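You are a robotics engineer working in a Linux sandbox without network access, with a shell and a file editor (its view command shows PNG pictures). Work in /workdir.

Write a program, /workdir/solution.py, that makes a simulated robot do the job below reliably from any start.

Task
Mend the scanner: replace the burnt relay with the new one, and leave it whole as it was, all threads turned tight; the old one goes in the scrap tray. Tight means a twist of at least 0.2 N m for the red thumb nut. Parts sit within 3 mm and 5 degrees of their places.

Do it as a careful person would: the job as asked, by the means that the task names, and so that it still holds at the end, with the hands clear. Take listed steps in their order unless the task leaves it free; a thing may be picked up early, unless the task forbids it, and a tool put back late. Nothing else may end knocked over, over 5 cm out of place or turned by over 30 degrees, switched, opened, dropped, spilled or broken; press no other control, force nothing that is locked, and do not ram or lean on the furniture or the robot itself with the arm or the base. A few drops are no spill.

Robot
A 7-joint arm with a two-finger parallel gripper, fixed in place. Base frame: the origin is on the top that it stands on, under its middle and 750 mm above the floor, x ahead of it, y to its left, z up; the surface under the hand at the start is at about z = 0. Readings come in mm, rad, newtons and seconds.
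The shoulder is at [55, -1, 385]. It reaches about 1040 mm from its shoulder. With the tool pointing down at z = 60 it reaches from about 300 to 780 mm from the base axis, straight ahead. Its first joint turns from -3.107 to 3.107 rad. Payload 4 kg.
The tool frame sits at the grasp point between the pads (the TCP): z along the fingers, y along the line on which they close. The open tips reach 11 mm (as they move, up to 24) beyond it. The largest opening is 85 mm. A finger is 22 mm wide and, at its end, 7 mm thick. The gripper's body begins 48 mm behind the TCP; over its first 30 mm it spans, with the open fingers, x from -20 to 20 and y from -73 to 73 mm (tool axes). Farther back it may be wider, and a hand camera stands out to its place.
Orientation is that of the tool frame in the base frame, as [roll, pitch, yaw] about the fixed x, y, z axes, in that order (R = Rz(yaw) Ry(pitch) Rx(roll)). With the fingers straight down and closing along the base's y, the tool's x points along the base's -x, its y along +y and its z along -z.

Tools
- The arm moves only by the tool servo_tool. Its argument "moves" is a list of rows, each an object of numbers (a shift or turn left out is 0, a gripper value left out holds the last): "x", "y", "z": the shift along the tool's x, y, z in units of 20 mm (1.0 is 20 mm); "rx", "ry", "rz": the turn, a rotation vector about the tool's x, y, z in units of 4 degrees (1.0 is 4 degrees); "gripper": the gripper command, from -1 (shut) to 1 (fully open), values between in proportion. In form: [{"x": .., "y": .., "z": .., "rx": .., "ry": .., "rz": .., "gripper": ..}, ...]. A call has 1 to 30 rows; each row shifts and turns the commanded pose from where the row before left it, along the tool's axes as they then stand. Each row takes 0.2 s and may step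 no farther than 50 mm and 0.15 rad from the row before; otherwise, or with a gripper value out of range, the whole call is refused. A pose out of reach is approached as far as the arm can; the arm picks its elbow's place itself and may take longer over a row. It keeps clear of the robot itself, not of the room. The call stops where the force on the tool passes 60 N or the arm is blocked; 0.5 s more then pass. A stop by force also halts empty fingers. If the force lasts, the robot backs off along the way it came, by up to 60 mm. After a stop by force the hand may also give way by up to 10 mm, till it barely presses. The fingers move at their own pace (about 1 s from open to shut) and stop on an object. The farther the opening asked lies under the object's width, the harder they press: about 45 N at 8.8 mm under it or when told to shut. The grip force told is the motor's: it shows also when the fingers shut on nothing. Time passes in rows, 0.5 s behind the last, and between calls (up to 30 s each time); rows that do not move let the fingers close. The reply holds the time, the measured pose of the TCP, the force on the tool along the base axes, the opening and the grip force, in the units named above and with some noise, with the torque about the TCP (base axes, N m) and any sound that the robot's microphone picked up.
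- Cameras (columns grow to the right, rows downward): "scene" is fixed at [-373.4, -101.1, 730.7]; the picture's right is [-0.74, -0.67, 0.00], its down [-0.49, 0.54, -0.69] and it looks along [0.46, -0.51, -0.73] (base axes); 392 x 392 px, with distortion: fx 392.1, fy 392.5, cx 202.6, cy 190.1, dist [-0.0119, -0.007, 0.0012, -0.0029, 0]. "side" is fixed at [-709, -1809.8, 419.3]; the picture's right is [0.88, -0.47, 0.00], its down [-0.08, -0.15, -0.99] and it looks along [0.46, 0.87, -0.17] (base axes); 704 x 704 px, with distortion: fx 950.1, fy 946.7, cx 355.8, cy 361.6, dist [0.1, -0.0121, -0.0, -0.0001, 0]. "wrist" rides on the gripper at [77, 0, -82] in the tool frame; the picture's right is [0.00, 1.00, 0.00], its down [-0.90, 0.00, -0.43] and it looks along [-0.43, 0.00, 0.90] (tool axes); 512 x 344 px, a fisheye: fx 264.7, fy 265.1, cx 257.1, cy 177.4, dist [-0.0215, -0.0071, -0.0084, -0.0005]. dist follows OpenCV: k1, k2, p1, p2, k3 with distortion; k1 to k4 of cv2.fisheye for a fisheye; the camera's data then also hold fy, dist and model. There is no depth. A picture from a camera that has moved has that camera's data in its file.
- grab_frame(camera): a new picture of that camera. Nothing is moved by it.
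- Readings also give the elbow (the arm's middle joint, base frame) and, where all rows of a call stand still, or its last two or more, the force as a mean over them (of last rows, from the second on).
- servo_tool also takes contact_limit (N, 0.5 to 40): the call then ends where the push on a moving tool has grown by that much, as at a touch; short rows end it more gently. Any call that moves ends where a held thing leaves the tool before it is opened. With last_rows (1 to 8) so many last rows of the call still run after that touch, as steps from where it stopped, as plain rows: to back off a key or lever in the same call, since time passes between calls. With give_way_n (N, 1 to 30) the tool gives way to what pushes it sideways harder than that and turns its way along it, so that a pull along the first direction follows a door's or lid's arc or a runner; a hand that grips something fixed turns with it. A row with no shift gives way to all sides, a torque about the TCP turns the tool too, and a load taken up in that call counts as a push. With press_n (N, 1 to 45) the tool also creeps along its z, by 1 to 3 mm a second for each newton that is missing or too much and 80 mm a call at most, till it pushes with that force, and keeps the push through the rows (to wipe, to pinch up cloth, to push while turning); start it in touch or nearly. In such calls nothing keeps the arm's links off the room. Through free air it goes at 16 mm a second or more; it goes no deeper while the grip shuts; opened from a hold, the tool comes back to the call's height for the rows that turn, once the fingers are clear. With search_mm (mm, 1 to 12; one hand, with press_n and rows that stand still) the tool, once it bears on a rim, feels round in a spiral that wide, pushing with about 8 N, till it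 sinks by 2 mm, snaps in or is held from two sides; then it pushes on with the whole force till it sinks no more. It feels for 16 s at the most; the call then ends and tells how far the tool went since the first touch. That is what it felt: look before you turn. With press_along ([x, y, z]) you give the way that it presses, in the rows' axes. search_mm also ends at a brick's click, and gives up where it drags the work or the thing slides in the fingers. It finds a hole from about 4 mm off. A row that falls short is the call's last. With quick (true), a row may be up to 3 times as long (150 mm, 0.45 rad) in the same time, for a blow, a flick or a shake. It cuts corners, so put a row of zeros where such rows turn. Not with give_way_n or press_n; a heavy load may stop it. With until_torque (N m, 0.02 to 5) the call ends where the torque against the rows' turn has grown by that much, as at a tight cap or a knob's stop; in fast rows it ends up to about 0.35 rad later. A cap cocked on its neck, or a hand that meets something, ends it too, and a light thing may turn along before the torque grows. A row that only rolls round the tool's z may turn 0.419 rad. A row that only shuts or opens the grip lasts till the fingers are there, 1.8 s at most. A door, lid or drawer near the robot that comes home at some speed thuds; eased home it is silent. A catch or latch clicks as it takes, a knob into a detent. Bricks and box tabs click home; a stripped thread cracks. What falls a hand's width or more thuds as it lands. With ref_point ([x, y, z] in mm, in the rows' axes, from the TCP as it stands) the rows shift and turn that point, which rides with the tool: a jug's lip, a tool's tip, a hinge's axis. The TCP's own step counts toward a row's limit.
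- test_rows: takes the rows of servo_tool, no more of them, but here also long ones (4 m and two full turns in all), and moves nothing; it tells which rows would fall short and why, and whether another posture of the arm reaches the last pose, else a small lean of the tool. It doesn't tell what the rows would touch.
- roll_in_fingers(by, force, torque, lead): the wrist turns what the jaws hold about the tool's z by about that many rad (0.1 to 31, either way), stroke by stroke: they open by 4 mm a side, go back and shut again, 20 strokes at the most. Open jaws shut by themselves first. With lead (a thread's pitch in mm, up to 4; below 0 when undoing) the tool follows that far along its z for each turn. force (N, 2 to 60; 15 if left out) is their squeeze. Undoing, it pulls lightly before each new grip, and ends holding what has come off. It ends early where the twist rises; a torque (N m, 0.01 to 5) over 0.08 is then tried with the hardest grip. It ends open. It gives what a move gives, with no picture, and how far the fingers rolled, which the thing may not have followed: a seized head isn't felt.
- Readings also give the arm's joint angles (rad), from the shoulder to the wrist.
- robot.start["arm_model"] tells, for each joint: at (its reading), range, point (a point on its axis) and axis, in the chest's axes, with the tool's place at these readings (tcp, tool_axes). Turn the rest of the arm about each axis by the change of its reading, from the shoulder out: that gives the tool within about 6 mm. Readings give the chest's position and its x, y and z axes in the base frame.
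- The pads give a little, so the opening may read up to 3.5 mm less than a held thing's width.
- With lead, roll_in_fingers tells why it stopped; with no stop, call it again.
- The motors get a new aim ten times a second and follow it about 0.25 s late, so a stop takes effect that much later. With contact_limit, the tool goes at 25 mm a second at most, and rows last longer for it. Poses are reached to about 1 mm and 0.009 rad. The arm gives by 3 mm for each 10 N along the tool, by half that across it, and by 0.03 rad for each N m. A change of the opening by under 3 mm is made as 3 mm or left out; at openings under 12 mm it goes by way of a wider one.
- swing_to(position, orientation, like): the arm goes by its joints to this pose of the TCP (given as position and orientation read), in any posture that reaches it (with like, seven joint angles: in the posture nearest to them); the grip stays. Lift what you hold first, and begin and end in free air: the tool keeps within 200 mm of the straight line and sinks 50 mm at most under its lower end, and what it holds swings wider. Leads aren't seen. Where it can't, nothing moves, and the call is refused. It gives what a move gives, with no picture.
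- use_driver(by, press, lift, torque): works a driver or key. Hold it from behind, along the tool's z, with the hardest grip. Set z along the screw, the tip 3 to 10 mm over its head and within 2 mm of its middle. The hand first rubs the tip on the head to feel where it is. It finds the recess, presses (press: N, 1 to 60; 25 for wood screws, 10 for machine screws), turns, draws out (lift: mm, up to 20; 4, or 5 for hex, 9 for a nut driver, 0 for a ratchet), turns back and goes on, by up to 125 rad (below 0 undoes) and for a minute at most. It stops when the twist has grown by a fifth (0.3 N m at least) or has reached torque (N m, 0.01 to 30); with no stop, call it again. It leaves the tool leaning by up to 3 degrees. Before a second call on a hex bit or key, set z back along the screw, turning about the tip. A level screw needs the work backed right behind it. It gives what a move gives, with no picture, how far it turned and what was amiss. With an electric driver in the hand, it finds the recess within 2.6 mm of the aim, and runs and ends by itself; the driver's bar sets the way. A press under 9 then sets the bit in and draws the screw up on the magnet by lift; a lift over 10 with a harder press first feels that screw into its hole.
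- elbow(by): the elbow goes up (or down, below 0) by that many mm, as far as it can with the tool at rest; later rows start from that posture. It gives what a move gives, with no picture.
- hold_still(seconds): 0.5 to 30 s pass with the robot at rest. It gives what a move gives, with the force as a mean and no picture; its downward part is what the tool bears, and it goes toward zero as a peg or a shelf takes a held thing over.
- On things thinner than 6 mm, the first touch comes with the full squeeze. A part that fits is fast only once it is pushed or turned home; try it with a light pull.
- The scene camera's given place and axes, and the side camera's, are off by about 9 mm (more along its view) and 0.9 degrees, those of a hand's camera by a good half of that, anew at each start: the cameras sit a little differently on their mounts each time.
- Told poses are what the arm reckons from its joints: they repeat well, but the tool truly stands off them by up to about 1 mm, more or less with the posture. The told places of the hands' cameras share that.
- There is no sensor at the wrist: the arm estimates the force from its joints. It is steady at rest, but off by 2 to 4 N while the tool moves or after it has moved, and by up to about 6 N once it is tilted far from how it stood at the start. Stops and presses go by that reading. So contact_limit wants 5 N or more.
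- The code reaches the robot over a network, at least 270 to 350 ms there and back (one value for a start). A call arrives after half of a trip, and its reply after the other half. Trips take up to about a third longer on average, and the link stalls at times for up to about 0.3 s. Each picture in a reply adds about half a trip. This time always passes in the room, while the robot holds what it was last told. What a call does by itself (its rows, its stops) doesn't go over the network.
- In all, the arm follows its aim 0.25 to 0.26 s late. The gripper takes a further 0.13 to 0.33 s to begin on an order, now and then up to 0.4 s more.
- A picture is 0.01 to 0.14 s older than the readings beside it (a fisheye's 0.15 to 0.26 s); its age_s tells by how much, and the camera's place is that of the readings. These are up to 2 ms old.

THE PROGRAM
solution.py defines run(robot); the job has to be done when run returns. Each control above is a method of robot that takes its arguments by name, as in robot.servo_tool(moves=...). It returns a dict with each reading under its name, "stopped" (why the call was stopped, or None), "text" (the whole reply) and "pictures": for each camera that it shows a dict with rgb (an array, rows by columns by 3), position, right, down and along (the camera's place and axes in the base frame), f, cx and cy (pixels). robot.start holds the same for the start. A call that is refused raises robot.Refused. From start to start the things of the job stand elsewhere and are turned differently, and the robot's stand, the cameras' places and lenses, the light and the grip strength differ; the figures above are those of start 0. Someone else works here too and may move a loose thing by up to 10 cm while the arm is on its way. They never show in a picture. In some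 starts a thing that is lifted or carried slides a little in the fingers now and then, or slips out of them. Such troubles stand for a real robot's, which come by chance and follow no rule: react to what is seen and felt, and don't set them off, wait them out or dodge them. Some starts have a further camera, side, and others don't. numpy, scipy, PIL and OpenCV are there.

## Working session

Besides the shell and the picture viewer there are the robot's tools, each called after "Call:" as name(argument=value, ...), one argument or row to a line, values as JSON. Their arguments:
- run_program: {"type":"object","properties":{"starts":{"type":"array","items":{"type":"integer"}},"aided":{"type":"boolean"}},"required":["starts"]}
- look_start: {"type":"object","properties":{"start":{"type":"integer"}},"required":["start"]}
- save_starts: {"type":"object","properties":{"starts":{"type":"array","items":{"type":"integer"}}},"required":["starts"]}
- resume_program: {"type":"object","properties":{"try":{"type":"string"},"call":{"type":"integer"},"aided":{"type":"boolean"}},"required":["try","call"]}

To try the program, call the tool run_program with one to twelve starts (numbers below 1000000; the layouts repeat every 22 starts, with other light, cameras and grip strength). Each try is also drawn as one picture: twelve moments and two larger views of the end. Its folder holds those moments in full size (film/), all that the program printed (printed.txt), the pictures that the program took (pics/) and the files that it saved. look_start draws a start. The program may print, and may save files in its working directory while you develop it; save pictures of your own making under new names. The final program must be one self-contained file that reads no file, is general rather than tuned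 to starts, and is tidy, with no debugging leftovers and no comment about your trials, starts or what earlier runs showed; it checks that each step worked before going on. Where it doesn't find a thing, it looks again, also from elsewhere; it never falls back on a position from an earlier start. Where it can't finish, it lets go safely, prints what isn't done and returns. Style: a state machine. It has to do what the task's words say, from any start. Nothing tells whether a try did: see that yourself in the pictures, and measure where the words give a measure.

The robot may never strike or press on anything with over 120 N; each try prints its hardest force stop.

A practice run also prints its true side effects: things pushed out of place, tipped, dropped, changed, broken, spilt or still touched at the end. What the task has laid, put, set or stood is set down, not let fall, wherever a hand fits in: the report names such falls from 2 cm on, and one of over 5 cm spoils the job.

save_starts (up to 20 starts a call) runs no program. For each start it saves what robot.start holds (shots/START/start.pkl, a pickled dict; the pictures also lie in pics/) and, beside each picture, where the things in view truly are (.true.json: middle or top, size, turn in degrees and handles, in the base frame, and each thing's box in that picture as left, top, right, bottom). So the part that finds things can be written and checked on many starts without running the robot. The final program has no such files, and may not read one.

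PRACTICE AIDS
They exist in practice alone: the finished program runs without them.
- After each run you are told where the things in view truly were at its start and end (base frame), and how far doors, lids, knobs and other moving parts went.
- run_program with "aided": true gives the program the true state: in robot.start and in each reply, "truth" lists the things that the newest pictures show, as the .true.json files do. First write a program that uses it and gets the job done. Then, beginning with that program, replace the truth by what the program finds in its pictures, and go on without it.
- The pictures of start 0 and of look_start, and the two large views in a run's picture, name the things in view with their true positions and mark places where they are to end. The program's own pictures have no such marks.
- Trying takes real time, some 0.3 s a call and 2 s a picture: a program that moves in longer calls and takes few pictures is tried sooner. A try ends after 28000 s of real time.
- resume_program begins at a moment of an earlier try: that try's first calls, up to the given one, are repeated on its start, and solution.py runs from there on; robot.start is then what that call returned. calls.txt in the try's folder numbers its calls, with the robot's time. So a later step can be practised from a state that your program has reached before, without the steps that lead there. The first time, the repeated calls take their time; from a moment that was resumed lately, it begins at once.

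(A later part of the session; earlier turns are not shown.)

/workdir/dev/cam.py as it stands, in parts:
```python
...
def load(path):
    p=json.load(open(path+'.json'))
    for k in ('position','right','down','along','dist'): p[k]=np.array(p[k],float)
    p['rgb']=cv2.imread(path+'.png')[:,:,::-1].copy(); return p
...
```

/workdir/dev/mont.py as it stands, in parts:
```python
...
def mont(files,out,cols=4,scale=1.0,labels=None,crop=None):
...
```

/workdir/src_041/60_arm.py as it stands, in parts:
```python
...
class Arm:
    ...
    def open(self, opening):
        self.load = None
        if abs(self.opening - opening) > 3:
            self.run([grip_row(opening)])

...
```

Call:
run_program(
  starts=[210,211,212,213,214,215,216,217,218,219],
)

```text
start 210: the program ran to its end; ended at 1178 s after 489 calls; force stops 0; side effects: none; picture: runs/041_start210/film.png
truly, at the start (base frame, mm): relay scanner middle [417.0, 147.0, 54.0], turned 72.0 degrees; orange hold-down bar middle [417.0, 147.0, 63.0], turned 72.0 degrees; driver board middle [417.0, 147.0, 81.0], turned 72.0 degrees; shield plate middle [417.0, 147.0, 101.0], turned 72.0 degrees; blue relay middle [400.0, 96.0, 39.0], turned 72.0 degrees; blue relay middle [412.0, 130.0, 39.0], turned 72.0 degrees; new relay middle [402.0, 364.0, 8.0], turned 65.0 degrees; blue relay middle [434.0, 199.0, 39.0], turned 72.0 degrees; red thumb nut middle [390.0, 64.0, 103.0], turned 72.0 degrees; red thumb nut middle [445.0, 231.0, 103.0], turned 72.0 degrees; burnt relay middle [423.0, 164.0, 39.0], turned 72.0 degrees; scrap tray top [546.0, 421.0, 4.0], turned 155.0 degrees; scanner leaflet middle [265.0, 448.0, 133.0], turned 45.0 degrees; scrap tray middle [546.0, 421.0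, 15.0], turned 155.0 degrees
truly, at the end (base frame, mm): relay scanner middle [417.0, 147.0, 54.0], turned 72.0 degrees; orange hold-down bar middle [417.0, 147.0, 63.0], turned 72.0 degrees; driver board middle [418.0, 148.0, 81.0], turned 72.0 degrees; shield plate middle [417.0, 148.0, 101.0], turned 72.0 degrees; blue relay middle [400.0, 96.0, 39.0], turned 72.0 degrees; blue relay middle [412.0, 130.0, 39.0], turned 72.0 degrees; new relay middle [423.0, 164.0, 39.0], turned 72.0 degrees; blue relay middle [434.0, 199.0, 39.0], turned 72.0 degrees; red thumb nut middle [390.0, 64.0, 103.0], turned 63.0 degrees; red thumb nut middle [445.0, 231.0, 103.0], turned 108.0 degrees; burnt relay middle [547.0, 422.0, 20.0], turned 41.0 degrees; scrap tray top [547.0, 421.0, 4.0], turned 155.0 degrees; scanner leaflet middle [265.0, 448.0, 133.0], turned 45.0 degrees; relay holder middle [671.0, 281.0, 8.0], turned 57.0 degrees; scrap tray middle [547.0, 421.0, 15.0], turned 155.0 degrees
Done: the new relay is in, the scanner is closed and the burnt relay is in the scrap tray.

start 211: the program ran to its end; ended at 1279 s after 515 calls; force stops 0; side effects: none; picture: runs/041_start211/film.png
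truly, at the start (base frame, mm): relay scanner middle [450.0, -137.0, 54.0], turned -29.0 degrees; orange hold-down bar middle [450.0, -137.0, 63.0], turned -29.0 degrees; driver board middle [450.0, -137.0, 81.0], turned -29.0 degrees; shield plate middle [450.0, -137.0, 101.0], turned -29.0 degrees; blue relay middle [403.0, -110.0, 39.0], turned -29.0 degrees; blue relay middle [435.0, -128.0, 39.0], turned -29.0 degrees; new relay middle [624.0, -107.0, 8.0], turned 80.0 degrees; blue relay middle [497.0, -163.0, 39.0], turned -29.0 degrees; red thumb nut middle [374.0, -93.0, 103.0], turned -29.0 degrees; red thumb nut middle [527.0, -180.0, 103.0], turned -29.0 degrees; burnt relay middle [466.0, -145.0, 39.0], turned -29.0 degrees; scrap tray top [737.0, -85.0, 4.0], turned 15.0 degrees
truly, at the end (base frame, mm): relay scanner middle [450.0, -137.0, 54.0], turned -29.0 degrees; orange hold-down bar middle [450.0, -137.0, 63.0], turned -29.0 degrees; driver board middle [450.0, -137.0, 81.0], turned -30.0 degrees; shield plate middle [449.0, -137.0, 101.0], turned -29.0 degrees; blue relay middle [403.0, -110.0, 39.0], turned -29.0 degrees; blue relay middle [434.0, -128.0, 39.0], turned -29.0 degrees; new relay middle [466.0, -146.0, 39.0], turned -29.0 degrees; blue relay middle [497.0, -163.0, 39.0], turned -29.0 degrees; red thumb nut middle [373.0, -94.0, 103.0], turned -56.0 degrees; red thumb nut middle [527.0, -180.0, 103.0], turned -36.0 degrees; burnt relay middle [738.0, -84.0, 20.0], turned -7.0 degrees; scrap tray top [737.0, -85.0, 4.0], turned 15.0 degrees; scanner leaflet middle [480.0, 113.0, 133.0], turned 1.0 degrees; relay holder middle [672.0, -223.0, 8.0], turned 31.0 degrees; scrap tray middle [737.0, -85.0, 15.0], turned 15.0 degrees
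Done: the new relay is in, the scanner is closed and the burnt relay is in the scrap tray.

start 212: the program ran to its end; ended at 1293 s after 514 calls; force stops 0; side effects: none; picture: runs/041_start212/film.png
truly, at the start (base frame, mm): relay scanner middle [330.0, 304.0, 54.0], turned 46.0 degrees; orange hold-down bar middle [330.0, 304.0, 63.0], turned 46.0 degrees; driver board middle [330.0, 304.0, 81.0], turned 46.0 degrees; shield plate middle [330.0, 304.0, 101.0], turned 46.0 degrees; blue relay middle [293.0, 264.0, 39.0], turned 46.0 degrees; blue relay middle [318.0, 290.0, 39.0], turned 46.0 degrees; new relay middle [511.0, 381.0, 8.0], turned 0.0 degrees; blue relay middle [367.0, 343.0, 39.0], turned 46.0 degrees; red thumb nut middle [269.0, 240.0, 103.0], turned 46.0 degrees; red thumb nut middle [391.0, 367.0, 103.0], turned 46.0 degrees; burnt relay middle [342.0, 317.0, 39.0], turned 46.0 degrees; scrap tray top [452.0, 517.0, 4.0], turned -46.0 degrees; scrap tray middle [452.0, 517.0, 15.0], turned -46.0 degrees; scanner leaflet middle [120.0, 425.0, 133.0], turned 43.0 degrees; relay holder middle [598.0, 342.0, 8.0], turned 52.0 degrees
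truly, at the end (base frame, mm): relay scanner middle [330.0, 303.0, 54.0], turned 46.0 degrees; orange hold-down bar middle [331.0, 303.0, 63.0], turned 46.0 degrees; driver board middle [330.0, 303.0, 81.0], turned 46.0 degrees; shield plate middle [330.0, 304.0, 101.0], turned 46.0 degrees; blue relay middle [293.0, 264.0, 39.0], turned 46.0 degrees; blue relay middle [317.0, 290.0, 39.0], turned 46.0 degrees; new relay middle [343.0, 317.0, 39.0], turned 46.0 degrees; blue relay middle [367.0, 342.0, 39.0], turned 46.0 degrees; red thumb nut middle [269.0, 240.0, 103.0], turned 88.0 degrees; red thumb nut middle [391.0, 367.0, 103.0], turned -17.0 degrees; burnt relay middle [453.0, 516.0, 20.0], turned 53.0 degrees; scrap tray top [452.0, 517.0, 4.0], turned -46.0 degrees; scanner leaflet middle [120.0, 425.0, 133.0], turned 43.0 degrees; scrap tray middle [452.0, 517.0, 15.0], turned -46.0 degrees; relay holder middle [598.0, 342.0, 8.0], turned 52.0 degrees
Done: the new relay is in, the scanner is closed and the burnt relay is in the scrap tray.

start 213: the program ran to its end; ended at 1272 s after 484 calls; force stops 0; side effects: none; picture: runs/041_start213/film.png
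truly, at the start (base frame, mm): relay scanner middle [260.0, 297.0, 54.0], turned 132.0 degrees; orange hold-down bar middle [260.0, 297.0, 63.0], turned 132.0 degrees; driver board middle [260.0, 297.0, 81.0], turned 132.0 degrees; shield plate middle [260.0, 297.0, 101.0], turned 132.0 degrees; blue relay middle [296.0, 257.0, 39.0], turned 132.0 degrees; blue relay middle [272.0, 284.0, 39.0], turned 132.0 degrees; new relay middle [321.0, 632.0, 8.0], turned 56.0 degrees; blue relay middle [224.0, 337.0, 39.0], turned 132.0 degrees; red thumb nut middle [319.0, 232.0, 103.0], turned 132.0 degrees; red thumb nut middle [201.0, 363.0, 103.0], turned 132.0 degrees; burnt relay middle [248.0, 311.0, 39.0], turned 132.0 degrees; scrap tray top [203.0, 510.0, 4.0], turned -163.0 degrees; scanner leaflet middle [13.0, 482.0, 133.0], turned 91.0 degrees; scrap tray middle [203.0, 510.0, 15.0], turned -163.0 degrees; relay holder middle [191.0, 714.0, 8.0], turned 77.0 degrees
truly, at the end (base frame, mm): relay scanner middle [260.0, 297.0, 54.0], turned 132.0 degrees; orange hold-down bar middle [259.0, 297.0, 63.0], turned 132.0 degrees; driver board middle [259.0, 297.0, 81.0], turned 132.0 degrees; shield plate middle [260.0, 299.0, 101.0], turned 132.0 degrees; blue relay middle [296.0, 257.0, 39.0], turned 132.0 degrees; blue relay middle [272.0, 284.0, 39.0], turned 132.0 degrees; new relay middle [248.0, 311.0, 39.0], turned 133.0 degrees; blue relay middle [224.0, 337.0, 39.0], turned 132.0 degrees; red thumb nut middle [319.0, 232.0, 103.0], turned 108.0 degrees; red thumb nut middle [201.0, 363.0, 103.0], turned 144.0 degrees; burnt relay middle [204.0, 511.0, 20.0], turned 74.0 degrees; scrap tray top [203.0, 510.0, 4.0], turned -163.0 degrees; scrap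 tray middle [203.0, 510.0, 15.0], turned -163.0 degrees; scanner leaflet middle [13.0, 482.0, 133.0], turned 91.0 degrees
Done: the new relay is in, the scanner is closed and the burnt relay is in the scrap tray.

start 214: the program ran to its end; ended at 1391 s after 542 calls; force stops 0; side effects: none; picture: runs/041_start214/film.png
truly, at the start (base frame, mm): relay scanner middle [153.0, 362.0, 54.0], turned 93.0 degrees; orange hold-down bar middle [153.0, 362.0, 63.0], turned 93.0 degrees; driver board middle [153.0, 362.0, 81.0], turned 93.0 degrees; shield plate middle [153.0, 362.0, 101.0], turned 93.0 degrees; blue relay middle [155.0, 308.0, 39.0], turned 93.0 degrees; blue relay middle [154.0, 344.0, 39.0], turned 93.0 degrees; new relay middle [164.0, 701.0, 10.0], turned -70.0 degrees; blue relay middle [150.0, 416.0, 39.0], turned 93.0 degrees; red thumb nut middle [157.0, 274.0, 103.0], turned 93.0 degrees; red thumb nut middle [148.0, 450.0, 103.0], turned 93.0 degrees; burnt relay middle [152.0, 380.0, 39.0], turned 93.0 degrees; scrap tray top [81.0, 575.0, 4.0], turned -104.0 degrees; scanner leaflet middle [-134.0, 485.0, 133.0], turned 90.0 degrees; scrap tray middle [81.0, 575.0, 15.0], turned -104.0 degrees
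truly, at the end (base frame, mm): relay scanner middle [153.0, 362.0, 54.0], turned 93.0 degrees; orange hold-down bar middle [153.0, 361.0, 63.0], turned 93.0 degrees; driver board middle [153.0, 362.0, 81.0], turned 93.0 degrees; shield plate middle [153.0, 363.0, 101.0], turned 93.0 degrees; blue relay middle [156.0, 308.0, 39.0], turned 93.0 degrees; blue relay middle [154.0, 344.0, 39.0], turned 93.0 degrees; new relay middle [152.0, 380.0, 39.0], turned 93.0 degrees; blue relay middle [150.0, 416.0, 39.0], turned 93.0 degrees; red thumb nut middle [157.0, 274.0, 103.0], turned -178.0 degrees; red thumb nut middle [148.0, 450.0, 103.0], turned 150.0 degrees; burnt relay middle [80.0, 576.0, 20.0], turned 88.0 degrees; scrap tray top [80.0, 576.0, 4.0], turned -105.0 degrees; scrap tray middle [80.0, 576.0, 15.0], turned -105.0 degrees; scanner leaflet middle [-134.0, 485.0, 133.0], turned 90.0 degrees
set_right: the new relay is no longer where it was
mount: the shield plate slipped out of the fingers
Done: the new relay is in, the scanner is closed and the burnt relay is in the scrap tray.

start 215: the program ran to its end; ended at 1171 s after 469 calls; force stops 0; side effects: none; picture: runs/041_start215/film.png
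truly, at the start (base frame, mm): relay scanner middle [31.0, -379.0, 54.0], turned -104.0 degrees; orange hold-down bar middle [31.0, -379.0, 63.0], turned -104.0 degrees; driver board middle [31.0, -379.0, 81.0], turned -104.0 degrees; shield plate middle [31.0, -379.0, 101.0], turned -104.0 degrees; blue relay middle [44.0, -326.0, 39.0], turned -104.0 degrees; blue relay middle [35.0, -361.0, 39.0], turned -104.0 degrees; new relay middle [156.0, -440.0, 8.0], turned -124.0 degrees; blue relay middle [18.0, -431.0, 39.0], turned -104.0 degrees; red thumb nut middle [52.0, -293.0, 103.0], turned -104.0 degrees; red thumb nut middle [10.0, -464.0, 103.0], turned -104.0 degrees; burnt relay middle [27.0, -396.0, 39.0], turned -104.0 degrees; scrap tray top [100.0, -663.0, 4.0], turned 11.0 degrees; relay holder middle [-60.0, -589.0, 8.0], turned -105.0 degrees; scanner leaflet middle [324.0, -488.0, 133.0], turned -90.0 degrees; scrap tray middle [100.0, -663.0, 15.0], turned 11.0 degrees
truly, at the end (base frame, mm): relay scanner middle [31.0, -379.0, 54.0], turned -104.0 degrees; orange hold-down bar middle [31.0, -379.0, 63.0], turned -104.0 degrees; driver board middle [32.0, -379.0, 81.0], turned -104.0 degrees; shield plate middle [31.0, -380.0, 101.0], turned -103.0 degrees; blue relay middle [44.0, -326.0, 39.0], turned -104.0 degrees; blue relay middle [35.0, -361.0, 39.0], turned -104.0 degrees; new relay middle [27.0, -396.0, 39.0], turned -103.0 degrees; blue relay middle [18.0, -431.0, 39.0], turned -104.0 degrees; red thumb nut middle [52.0, -293.0, 103.0], turned -120.0 degrees; red thumb nut middle [10.0, -464.0, 103.0], turned -75.0 degrees; burnt relay middle [99.0, -664.0, 20.0], turned -87.0 degrees; scrap tray top [100.0, -663.0, 4.0], turned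 11.0 degrees; relay holder middle [-60.0, -589.0, 8.0], turned -105.0 degrees; scanner leaflet middle [324.0, -488.0, 133.0], turned -90.0 degrees; scrap tray middle [100.0, -663.0, 15.0], turned 11.0 degrees
Done: the new relay is in, the scanner is closed and the burnt relay is in the scrap tray.

start 216: the program ran to its end; ended at 1238 s after 508 calls; force stops 0; side effects: none; picture: runs/041_start216/film.png
truly, at the start (base frame, mm): relay scanner middle [322.0, 273.0, 54.0], turned 35.0 degrees; orange hold-down bar middle [322.0, 273.0, 63.0], turned 35.0 degrees; driver board middle [322.0, 273.0, 81.0], turned 35.0 degrees; shield plate middle [322.0, 273.0, 101.0], turned 35.0 degrees; blue relay middle [278.0, 242.0, 39.0], turned 35.0 degrees; blue relay middle [307.0, 263.0, 39.0], turned 35.0 degrees; new relay middle [487.0, 429.0, 8.0], turned -131.0 degrees; blue relay middle [366.0, 305.0, 39.0], turned 35.0 degrees; red thumb nut middle [250.0, 223.0, 103.0], turned 35.0 degrees; red thumb nut middle [394.0, 324.0, 103.0], turned 35.0 degrees; burnt relay middle [337.0, 284.0, 39.0], turned 35.0 degrees; scrap tray top [442.0, 563.0, 4.0], turned 39.0 degrees
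truly, at the end (base frame, mm): relay scanner middle [322.0, 273.0, 54.0], turned 36.0 degrees; orange hold-down bar middle [322.0, 272.0, 63.0], turned 35.0 degrees; driver board middle [323.0, 273.0, 81.0], turned 36.0 degrees; shield plate middle [323.0, 273.0, 101.0], turned 35.0 degrees; blue relay middle [278.0, 242.0, 39.0], turned 36.0 degrees; blue relay middle [308.0, 263.0, 39.0], turned 36.0 degrees; new relay middle [337.0, 284.0, 39.0], turned -145.0 degrees; blue relay middle [366.0, 304.0, 39.0], turned 36.0 degrees; red thumb nut middle [251.0, 222.0, 103.0], turned -22.0 degrees; red thumb nut middle [394.0, 324.0, 103.0], turned 61.0 degrees; burnt relay middle [442.0, 564.0, 20.0], turned 55.0 degrees; scrap tray top [442.0, 563.0, 4.0], turned 39.0 degrees; scanner leaflet middle [138.0, 430.0, 133.0], turned 43.0 degrees; scrap tray middle [442.0, 563.0, 15.0], turned 39.0 degrees; relay holder middle [600.0, 420.0, 8.0], turned 34.0 degrees
Done: the new relay is in, the scanner is closed and the burnt relay is in the scrap tray.

start 217: the program ran to its end; ended at 1154 s after 498 calls; force stops 0; side effects: none; picture: runs/041_start217/film.png
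truly, at the start (base frame, mm): relay scanner middle [411.0, -110.0, 54.0], turned -8.0 degrees; orange hold-down bar middle [411.0, -110.0, 63.0], turned -8.0 degrees; driver board middle [411.0, -110.0, 81.0], turned -8.0 degrees; shield plate middle [411.0, -110.0, 101.0], turned -8.0 degrees; blue relay middle [357.0, -103.0, 39.0], turned -8.0 degrees; blue relay middle [393.0, -108.0, 39.0], turned -8.0 degrees; new relay middle [571.0, -275.0, 8.0], turned 45.0 degrees; blue relay middle [464.0, -118.0, 39.0], turned -8.0 degrees; red thumb nut middle [324.0, -98.0, 103.0], turned -8.0 degrees; red thumb nut middle [498.0, -123.0, 103.0], turned -8.0 degrees; burnt relay middle [429.0, -113.0, 39.0], turned -8.0 degrees; scrap tray top [648.0, -87.0, 4.0], turned -3.0 degrees
truly, at the end (base frame, mm): relay scanner middle [411.0, -110.0, 54.0], turned -8.0 degrees; orange hold-down bar middle [411.0, -110.0, 63.0], turned -8.0 degrees; driver board middle [410.0, -111.0, 81.0], turned -8.0 degrees; shield plate middle [411.0, -110.0, 101.0], turned -8.0 degrees; blue relay middle [357.0, -103.0, 39.0], turned -8.0 degrees; blue relay middle [393.0, -108.0, 39.0], turned -8.0 degrees; new relay middle [429.0, -113.0, 39.0], turned -8.0 degrees; blue relay middle [464.0, -118.0, 39.0], turned -8.0 degrees; red thumb nut middle [324.0, -98.0, 103.0], turned -92.0 degrees; red thumb nut middle [498.0, -123.0, 103.0], turned 19.0 degrees; burnt relay middle [649.0, -87.0, 20.0], turned -8.0 degrees; scrap tray top [648.0, -87.0, 4.0], turned -3.0 degrees; scanner leaflet middle [526.0, 109.0, 133.0], turned -2.0 degrees; scrap tray middle [648.0, -87.0, 15.0], turned -3.0 degrees; relay holder middle [764.0, -178.0, 8.0], turned 11.0 degrees
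fetch: the shield plate is no longer where it was
Done: the new relay is in, the scanner is closed and the burnt relay is in the scrap tray.

start 218: the program ran to its end; ended at 1329 s after 537 calls; force stops 0; side effects: none; picture: runs/041_start218/film.png
truly, at the start (base frame, mm): relay scanner middle [432.0, -18.0, 54.0], turned 30.0 degrees; orange hold-down bar middle [432.0, -18.0, 63.0], turned 30.0 degrees; driver board middle [432.0, -18.0, 81.0], turned 30.0 degrees; shield plate middle [432.0, -18.0, 101.0], turned 30.0 degrees; blue relay middle [385.0, -44.0, 39.0], turned 30.0 degrees; blue relay middle [416.0, -26.0, 39.0], turned 30.0 degrees; new relay middle [797.0, 22.0, 8.0], turned -153.0 degrees; blue relay middle [479.0, 9.0, 39.0], turned 30.0 degrees; red thumb nut middle [355.0, -61.0, 103.0], turned 30.0 degrees; red thumb nut middle [508.0, 26.0, 103.0], turned 30.0 degrees; burnt relay middle [447.0, -9.0, 39.0], turned 30.0 degrees; scrap tray top [704.0, 14.0, 4.0], turned 179.0 degrees; scanner leaflet middle [428.0, 225.0, 133.0], turned 1.0 degrees; scrap tray middle [704.0, 14.0, 15.0], turned 179.0 degrees
truly, at the end (base frame, mm): relay scanner middle [432.0, -18.0, 54.0], turned 30.0 degrees; orange hold-down bar middle [431.0, -18.0, 63.0], turned 30.0 degrees; driver board middle [432.0, -18.0, 81.0], turned 29.0 degrees; shield plate middle [433.0, -17.0, 101.0], turned 30.0 degrees; blue relay middle [385.0, -44.0, 39.0], turned 30.0 degrees; blue relay middle [416.0, -27.0, 39.0], turned 30.0 degrees; new relay middle [447.0, -9.0, 39.0], turned -151.0 degrees; blue relay middle [479.0, 9.0, 39.0], turned 30.0 degrees; red thumb nut middle [355.0, -61.0, 103.0], turned 55.0 degrees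; red thumb nut middle [508.0, 26.0, 103.0], turned 27.0 degrees; burnt relay middle [704.0, 14.0, 20.0], turned 1.0 degrees; scrap tray top [704.0, 14.0, 4.0], turned 179.0 degrees; scanner leaflet middle [428.0, 225.0, 133.0], turned 1.0 degrees; relay holder middle [671.0, -100.0, 8.0], turned -3.0 degrees; scrap tray middle [704.0, 14.0, 15.0], turned 179.0 degrees
fetch: the new relay is no longer where it was
mount: the driver board sits oddly in the fingers
mount: the driver board sits oddly in the fingers
Done: the new relay is in, the scanner is closed and the burnt relay is in the scrap tray.

start 219: the program ran to its end; ended at 1494 s after 577 calls; force stops 0; side effects: none; picture: runs/041_start219/film.png
truly, at the start (base frame, mm): relay scanner middle [451.0, 57.0, 54.0], turned 21.0 degrees; orange hold-down bar middle [451.0, 57.0, 63.0], turned 21.0 degrees; driver board middle [451.0, 57.0, 81.0], turned 21.0 degrees; shield plate middle [451.0, 57.0, 101.0], turned 21.0 degrees; blue relay middle [400.0, 38.0, 39.0], turned 21.0 degrees; blue relay middle [434.0, 51.0, 39.0], turned 21.0 degrees; new relay middle [699.0, -5.0, 14.0], turned -47.0 degrees; blue relay middle [501.0, 76.0, 39.0], turned 21.0 degrees; red thumb nut middle [368.0, 25.0, 103.0], turned 21.0 degrees; red thumb nut middle [533.0, 89.0, 103.0], turned 21.0 degrees; burnt relay middle [467.0, 63.0, 39.0], turned 21.0 degrees; scrap tray top [702.0, 156.0, 4.0], turned 69.0 degrees; scanner leaflet middle [309.0, 336.0, 133.0], turned 2.0 degrees
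truly, at the end (base frame, mm): relay scanner middle [451.0, 57.0, 54.0], turned 21.0 degrees; orange hold-down bar middle [451.0, 57.0, 63.0], turned 21.0 degrees; driver board middle [451.0, 57.0, 81.0], turned 21.0 degrees; shield plate middle [451.0, 57.0, 101.0], turned 21.0 degrees; blue relay middle [400.0, 38.0, 39.0], turned 21.0 degrees; blue relay middle [434.0, 50.0, 39.0], turned 21.0 degrees; new relay middle [467.0, 63.0, 39.0], turned -159.0 degrees; blue relay middle [501.0, 76.0, 39.0], turned 21.0 degrees; red thumb nut middle [368.0, 25.0, 103.0], turned 17.0 degrees; red thumb nut middle [533.0, 88.0, 103.0], turned 21.0 degrees; burnt relay middle [702.0, 156.0, 20.0], turned 14.0 degrees; scrap tray top [702.0, 156.0, 4.0], turned 69.0 degrees; relay holder middle [668.0, 12.0, 8.0], turned 25.0 degrees; scanner leaflet middle [309.0, 336.0, 133.0], turned 2.0 degrees; scrap tray middle [702.0, 156.0, 15.0], turned 69.0 degrees
check_seat: the driver board is not seen on its seat
Done: the new relay is in, the scanner is closed and the burnt relay is in the scrap tray.
```

```bash
cd /workdir && cat dev/mont.py; python - <<'E'
import glob,json,numpy as np
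for s in (216,):
    for i,p in enumerate(sorted(glob.glob(f'runs/041_start{s}/pics/*wrist.json'))):
        d=json.load(open(p)); print(i,p[-14:-11],np.round(d['position']).astype(int).tolist(),end='; ')
E
```

```text
import sys,cv2,numpy as np
def mont(files,out,cols=4,scale=1.0,labels=None,crop=None):
    ims=[]
    for i,f in enumerate(files):
        im=cv2.imread(f) if isinstance(f,str) else f.copy()
        if crop: im=im[crop[1]:crop[3],crop[0]:crop[2]]
        im=cv2.resize(im,None,fx=scale,fy=scale,interpolation=cv2.INTER_CUBIC if scale>1 else cv2.INTER_AREA)
        if labels: cv2.putText(im,str(labels[i]),(4,16),0,0.55,(0,0,0),3);cv2.putText(im,str(labels[i]),(4,16),0,0.55,(0,255,255),1)
        ims.append(im)
    h=max(i.shape[0] for i in ims);w=max(i.shape[1] for i in ims)
    rows=(len(ims)+cols-1)//cols
    M=np.zeros((rows*h,cols*w,3),np.uint8)
    for k,im in enumerate(ims):
        M[k//cols*h:k//cols*h+im.shape[0],k%cols*w:k%cols*w+im.shape[1]]=im
    cv2.imwrite(out,M)
if __name__=='__main__':
    out,cols,scale=sys.argv[1],int(sys.argv[2]),float(sys.argv[3]);fs=sys.argv[4:]
    mont(fs,out,cols,scale,[f.split('/')[-1][:-4] for f in fs])
0 000 [354, 131, 391]; 1 004 [469, 457, 435]; 2 006 [315, 285, 434]; 3 009 [321, 193, 263]; 4 013 [395, 272, 263]; 5 017 [317, 348, 263]; 6 021 [241, 267, 262]; 7 024 [354, 426, 188]; 8 026 [484, 569, 188]; 9 029 [627, 425, 188]; 10 033 [485, 294, 189]; 11 040 [539, 490, 157]; 12 044 [539, 490, 108]; 13 050 [569, 283, 150]; 14 057 [367, 275, 188]; 15 059 [532, 378, 188]; 16 063 [629, 202, 188]; 17 066 [456, 116, 188]; 18 071 [603, 304, 94]; 19 075 [603, 305, 46]; 20 080 [518, 252, 184]; 21 091 [504, 140, 204]; 22 093 [678, 225, 203]; 23 096 [579, 402, 204]; 24 099 [414, 300, 204]; 25 103 [385, 317, 252]; 26 106 [449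, 378, 252]; 27 150 [272, 454, 153]; 28 156 [386, 317, 252]; 29 159 [300, 280, 253]; 30 197 [415, 400, 153]; 31 202 [386, 318, 252]; 32 205 [386, 317, 252]; 33 211 [502, 244, 156]; 34 217 [386, 317, 253]; 35 220 [385, 316, 230]; 36 226 [567, 333, 155]; 37 232 [384, 316, 252]; 38 234 [385, 317, 213]; 39 240 [406, 106, 153]; 40 246 [385, 317, 251]; 41 250 [278, 334, 253]; 42 252 [385, 317, 252]; 43 255 [400, 327, 192]; 44 262 [511, 563, 204]; 45 265 [416, 629, 202]; 46 268 [485, 627, 123]; 47 272 [620, 240, 204]; 48 274 [564, 343, 203]; 49 276 [613, 306, 168]; 50 279 [614, 305, 118]; 51 284 [384, 317, 251]; 52 286 [399, 326, 185]; 53 297 [400, 328, 141]; 54 301 [384, 317, 252]; 55 303 [278, 335, 252]; 56 305 [375, 138, 188]; 57 308 [404, 24, 189]; 58 311 [407, 107, 158]; 59 315 [408, 107, 107]; 60 319 [462, 211, 252]; 61 321 [384, 317, 234]; 62 330 [384, 317, 162]; 63 335 [385, 317, 251]; 64 337 [278, 335, 252]; 65 339 [500, 448, 191]; 66 341 [577, 358, 193]; 67 343 [566, 333, 161]; 68 349 [567, 333, 110]; 69 353 [460, 211, 251]; 70 355 [384, 317, 238]; 71 367 [385, 318, 181]; 72 371 [386, 317, 251]; 73 373 [278, 335, 252]; 74 375 [451, 280, 191]; 75 377 [507, 176, 192]; 76 380 [502, 243, 163]; 77 387 [502, 242, 112]; 78 391 [459, 210, 252]; 79 393 [384, 317, 238]; 80 403 [385, 318, 202]; 81 407 [384, 317, 252]; 82 409 [278, 335, 252]; 83 411 [266, 452, 189]; 84 413 [367, 391, 189]; 85 417 [313, 454, 158]; 86 420 [315, 453, 109]; 87 424 [384, 318, 253]; 88 426 [458, 368, 235]; 89 438 [456, 369, 208]; 90 477 [385, 317, 252]; 91 479 [279, 336, 252]; 92 481 [319, 495, 189]; 93 483 [418, 430, 189]; 94 485 [397, 472, 159]; 95 488 [398, 473, 108]; 96 492 [385, 316, 253]; 97 494 [314, 268, 235]; 98 503 [312, 266, 209]; 99 546 [385, 318, 252]; 100 549 [277, 336, 252]; 101 551 [385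, 318, 253]; 102 553 [278, 335, 253]; 
```

```bash
cd /workdir && python - <<'E'
import sys; sys.path.insert(0,'dev')
from mont import mont
import cv2
P=lambda s,n: cv2.imread(f'runs/041_start{s}/pics/{n:03d}_wrist.png')
ims=[P(216,n)[40:260,90:420] for n in (250,303,301)]+[P(216,276)[90:310,90:420]]
mont(ims,'/tmp/a.png',2,2.2)
E
```

```text
(no output)
```

View /tmp/a.png

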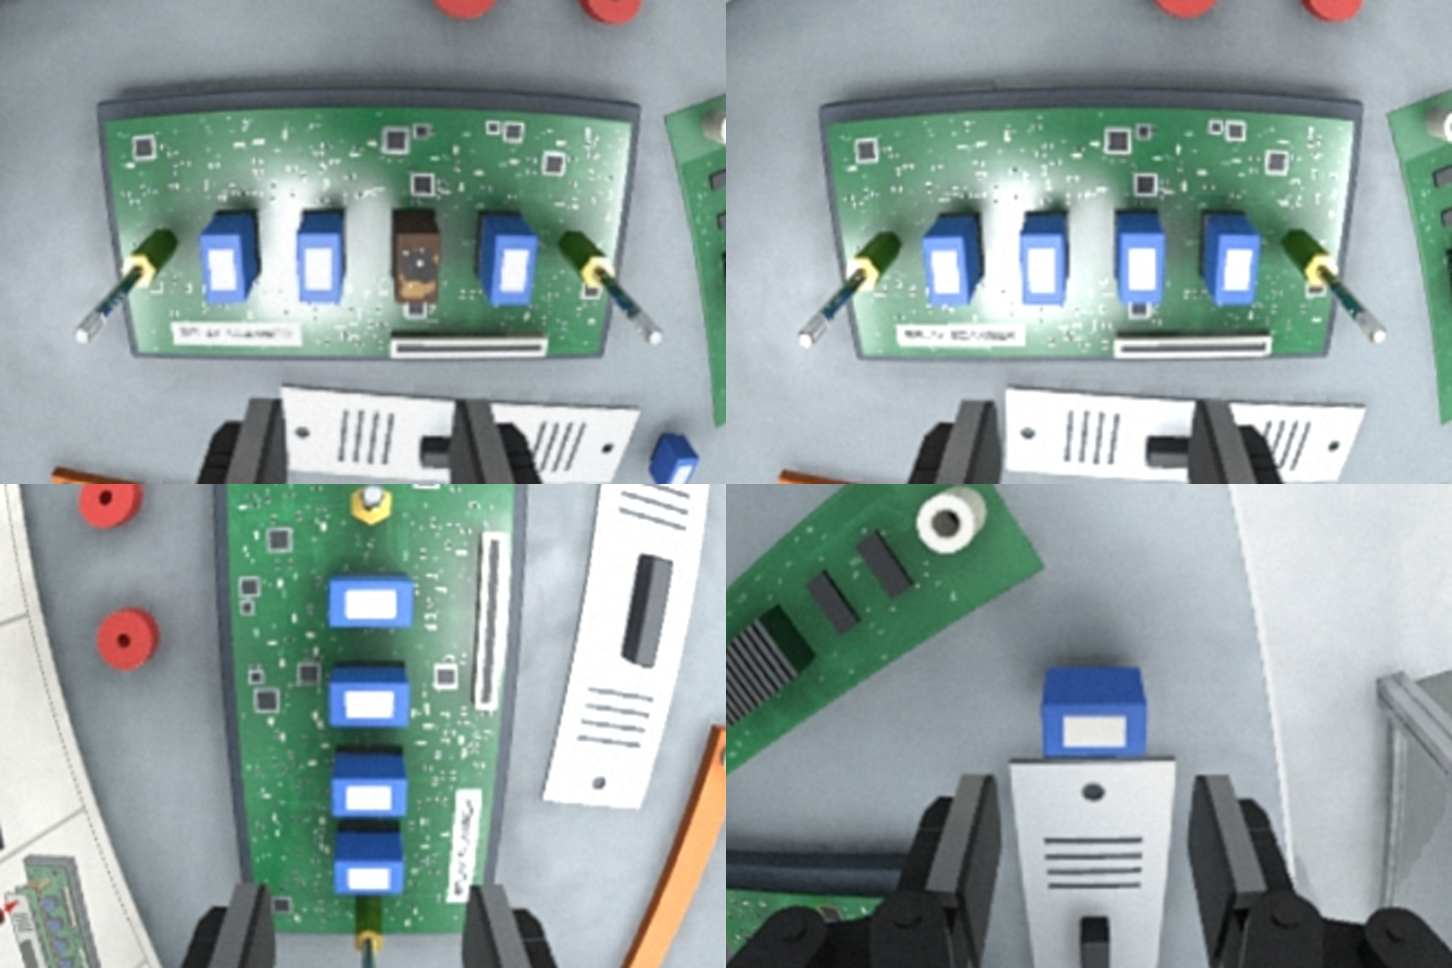

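```bash
cd /workdir && python - <<'E'
import glob,json,numpy as np
for s in (218,219):
    print(s)
    for i,p in enumerate(sorted(glob.glob(f'runs/041_start{s}/pics/*wrist.json'))):
        d=json.load(open(p))
        if 66<=i<=112: print(i,p[-14:-11],np.round(d['position']).astype(int).tolist(),end='; ')
    print()
E
```

```text
218
66 342 [497, 21, 253]; 67 344 [469, -84, 252]; 68 347 [681, -264, 194]; 69 349 [717, -152, 192]; 70 351 [728, -193, 161]; 71 354 [729, -193, 111]; 72 358 [562, -94, 253]; 73 360 [498, 21, 237]; 74 363 [433, 134, 252]; 75 365 [498, 20, 239]; 76 369 [665, -201, 154]; 77 374 [655, -164, 193]; 78 376 [612, -273, 192]; 79 378 [664, -201, 161]; 80 383 [664, -201, 111]; 81 387 [563, -93, 253]; 82 389 [496, 22, 237]; 83 403 [501, 20, 184]; 84 407 [499, 20, 252]; 85 409 [470, -84, 253]; 86 411 [480, -208, 192]; 87 413 [518, -98, 193]; 88 417 [518, -98, 162]; 89 421 [518, -98, 112]; 90 425 [561, -92, 252]; 91 427 [498, 20, 239]; 92 439 [497, 21, 203]; 93 443 [497, 20, 253]; 94 445 [468, -84, 253]; 95 447 [622, -118, 189]; 96 449 [635, -2, 189]; 97 453 [657, -48, 158]; 98 457 [658, -48, 108]; 99 461 [497, 20, 252]; 100 463 [432, -62, 234]; 101 473 [432, -61, 208]; 102 512 [498, 20, 253]; 103 514 [468, -85, 252]; 104 516 [614, 30, 189]; 105 518 [595, 146, 189]; 106 520 [632, 94, 159]; 107 524 [632, 94, 110]; 108 528 [499, 19, 252]; 109 530 [584, 27, 236]; 110 541 [584, 26, 210]; 111 578 [498, 20, 253]; 112 580 [469, -84, 252]; 
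219
66 342 [577, 19, 194]; 67 344 [598, -16, 160]; 68 347 [598, -16, 111]; 69 351 [571, -38, 252]; 70 353 [521, 85, 238]; 71 365 [522, 85, 182]; 72 369 [522, 85, 253]; 73 371 [478, -14, 252]; 74 375 [362, -47, 252]; 75 377 [555, -31, 252]; 76 380 [526, 171, 252]; 77 384 [336, 131, 252]; 78 386 [336, 132, 265]; 79 388 [527, 171, 264]; 80 391 [555, -30, 266]; 81 395 [361, -47, 264]; 82 398 [522, 85, 232]; 83 401 [522, 85, 183]; 84 407 [628, -64, 155]; 85 413 [463, 40, 193]; 86 415 [656, 24, 192]; 87 418 [628, -177, 193]; 88 421 [438, -142, 193]; 89 424 [593, -129, 193]; 90 427 [608, -13, 193]; 91 429 [628, -63, 160]; 92 432 [628, -63, 111]; 93 436 [570, -37, 253]; 94 438 [522, 85, 238]; 95 449 [522, 84, 182]; 96 453 [523, 84, 253]; 97 457 [478, -14, 252]; 98 459 [527, 146, 192]; 99 461 [479, 254, 192]; 100 464 [534, 200, 161]; 101 467 [533, 201, 112]; 102 471 [475, 207, 253]; 103 473 [521, 84, 239]; 104 483 [521, 85, 206]; 105 487 [522, 85, 252]; 106 489 [477, -16, 251]; 107 492 [409, 100, 189]; 108 494 [360, 206, 190]; 109 497 [411, 163, 158]; 110 501 [411, 163, 108]; 111 505 [522, 85, 252]; 112 507 [444, 14, 235]; 
```

```bash
cd /workdir && python - <<'E'
import sys; sys.path.insert(0,'dev')
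from mont import mont
import cv2
L=[(218,354),(218,360),(218,365),(218,389),(219,353),(219,365),(219,369),(219,371),(219,453)]
mont([f'runs/041_start{s}/pics/{n:03d}_wrist.png' for s,n in L],'/tmp/a.png',3,1.0,labels=L)
E
```

```text
(no output)
```

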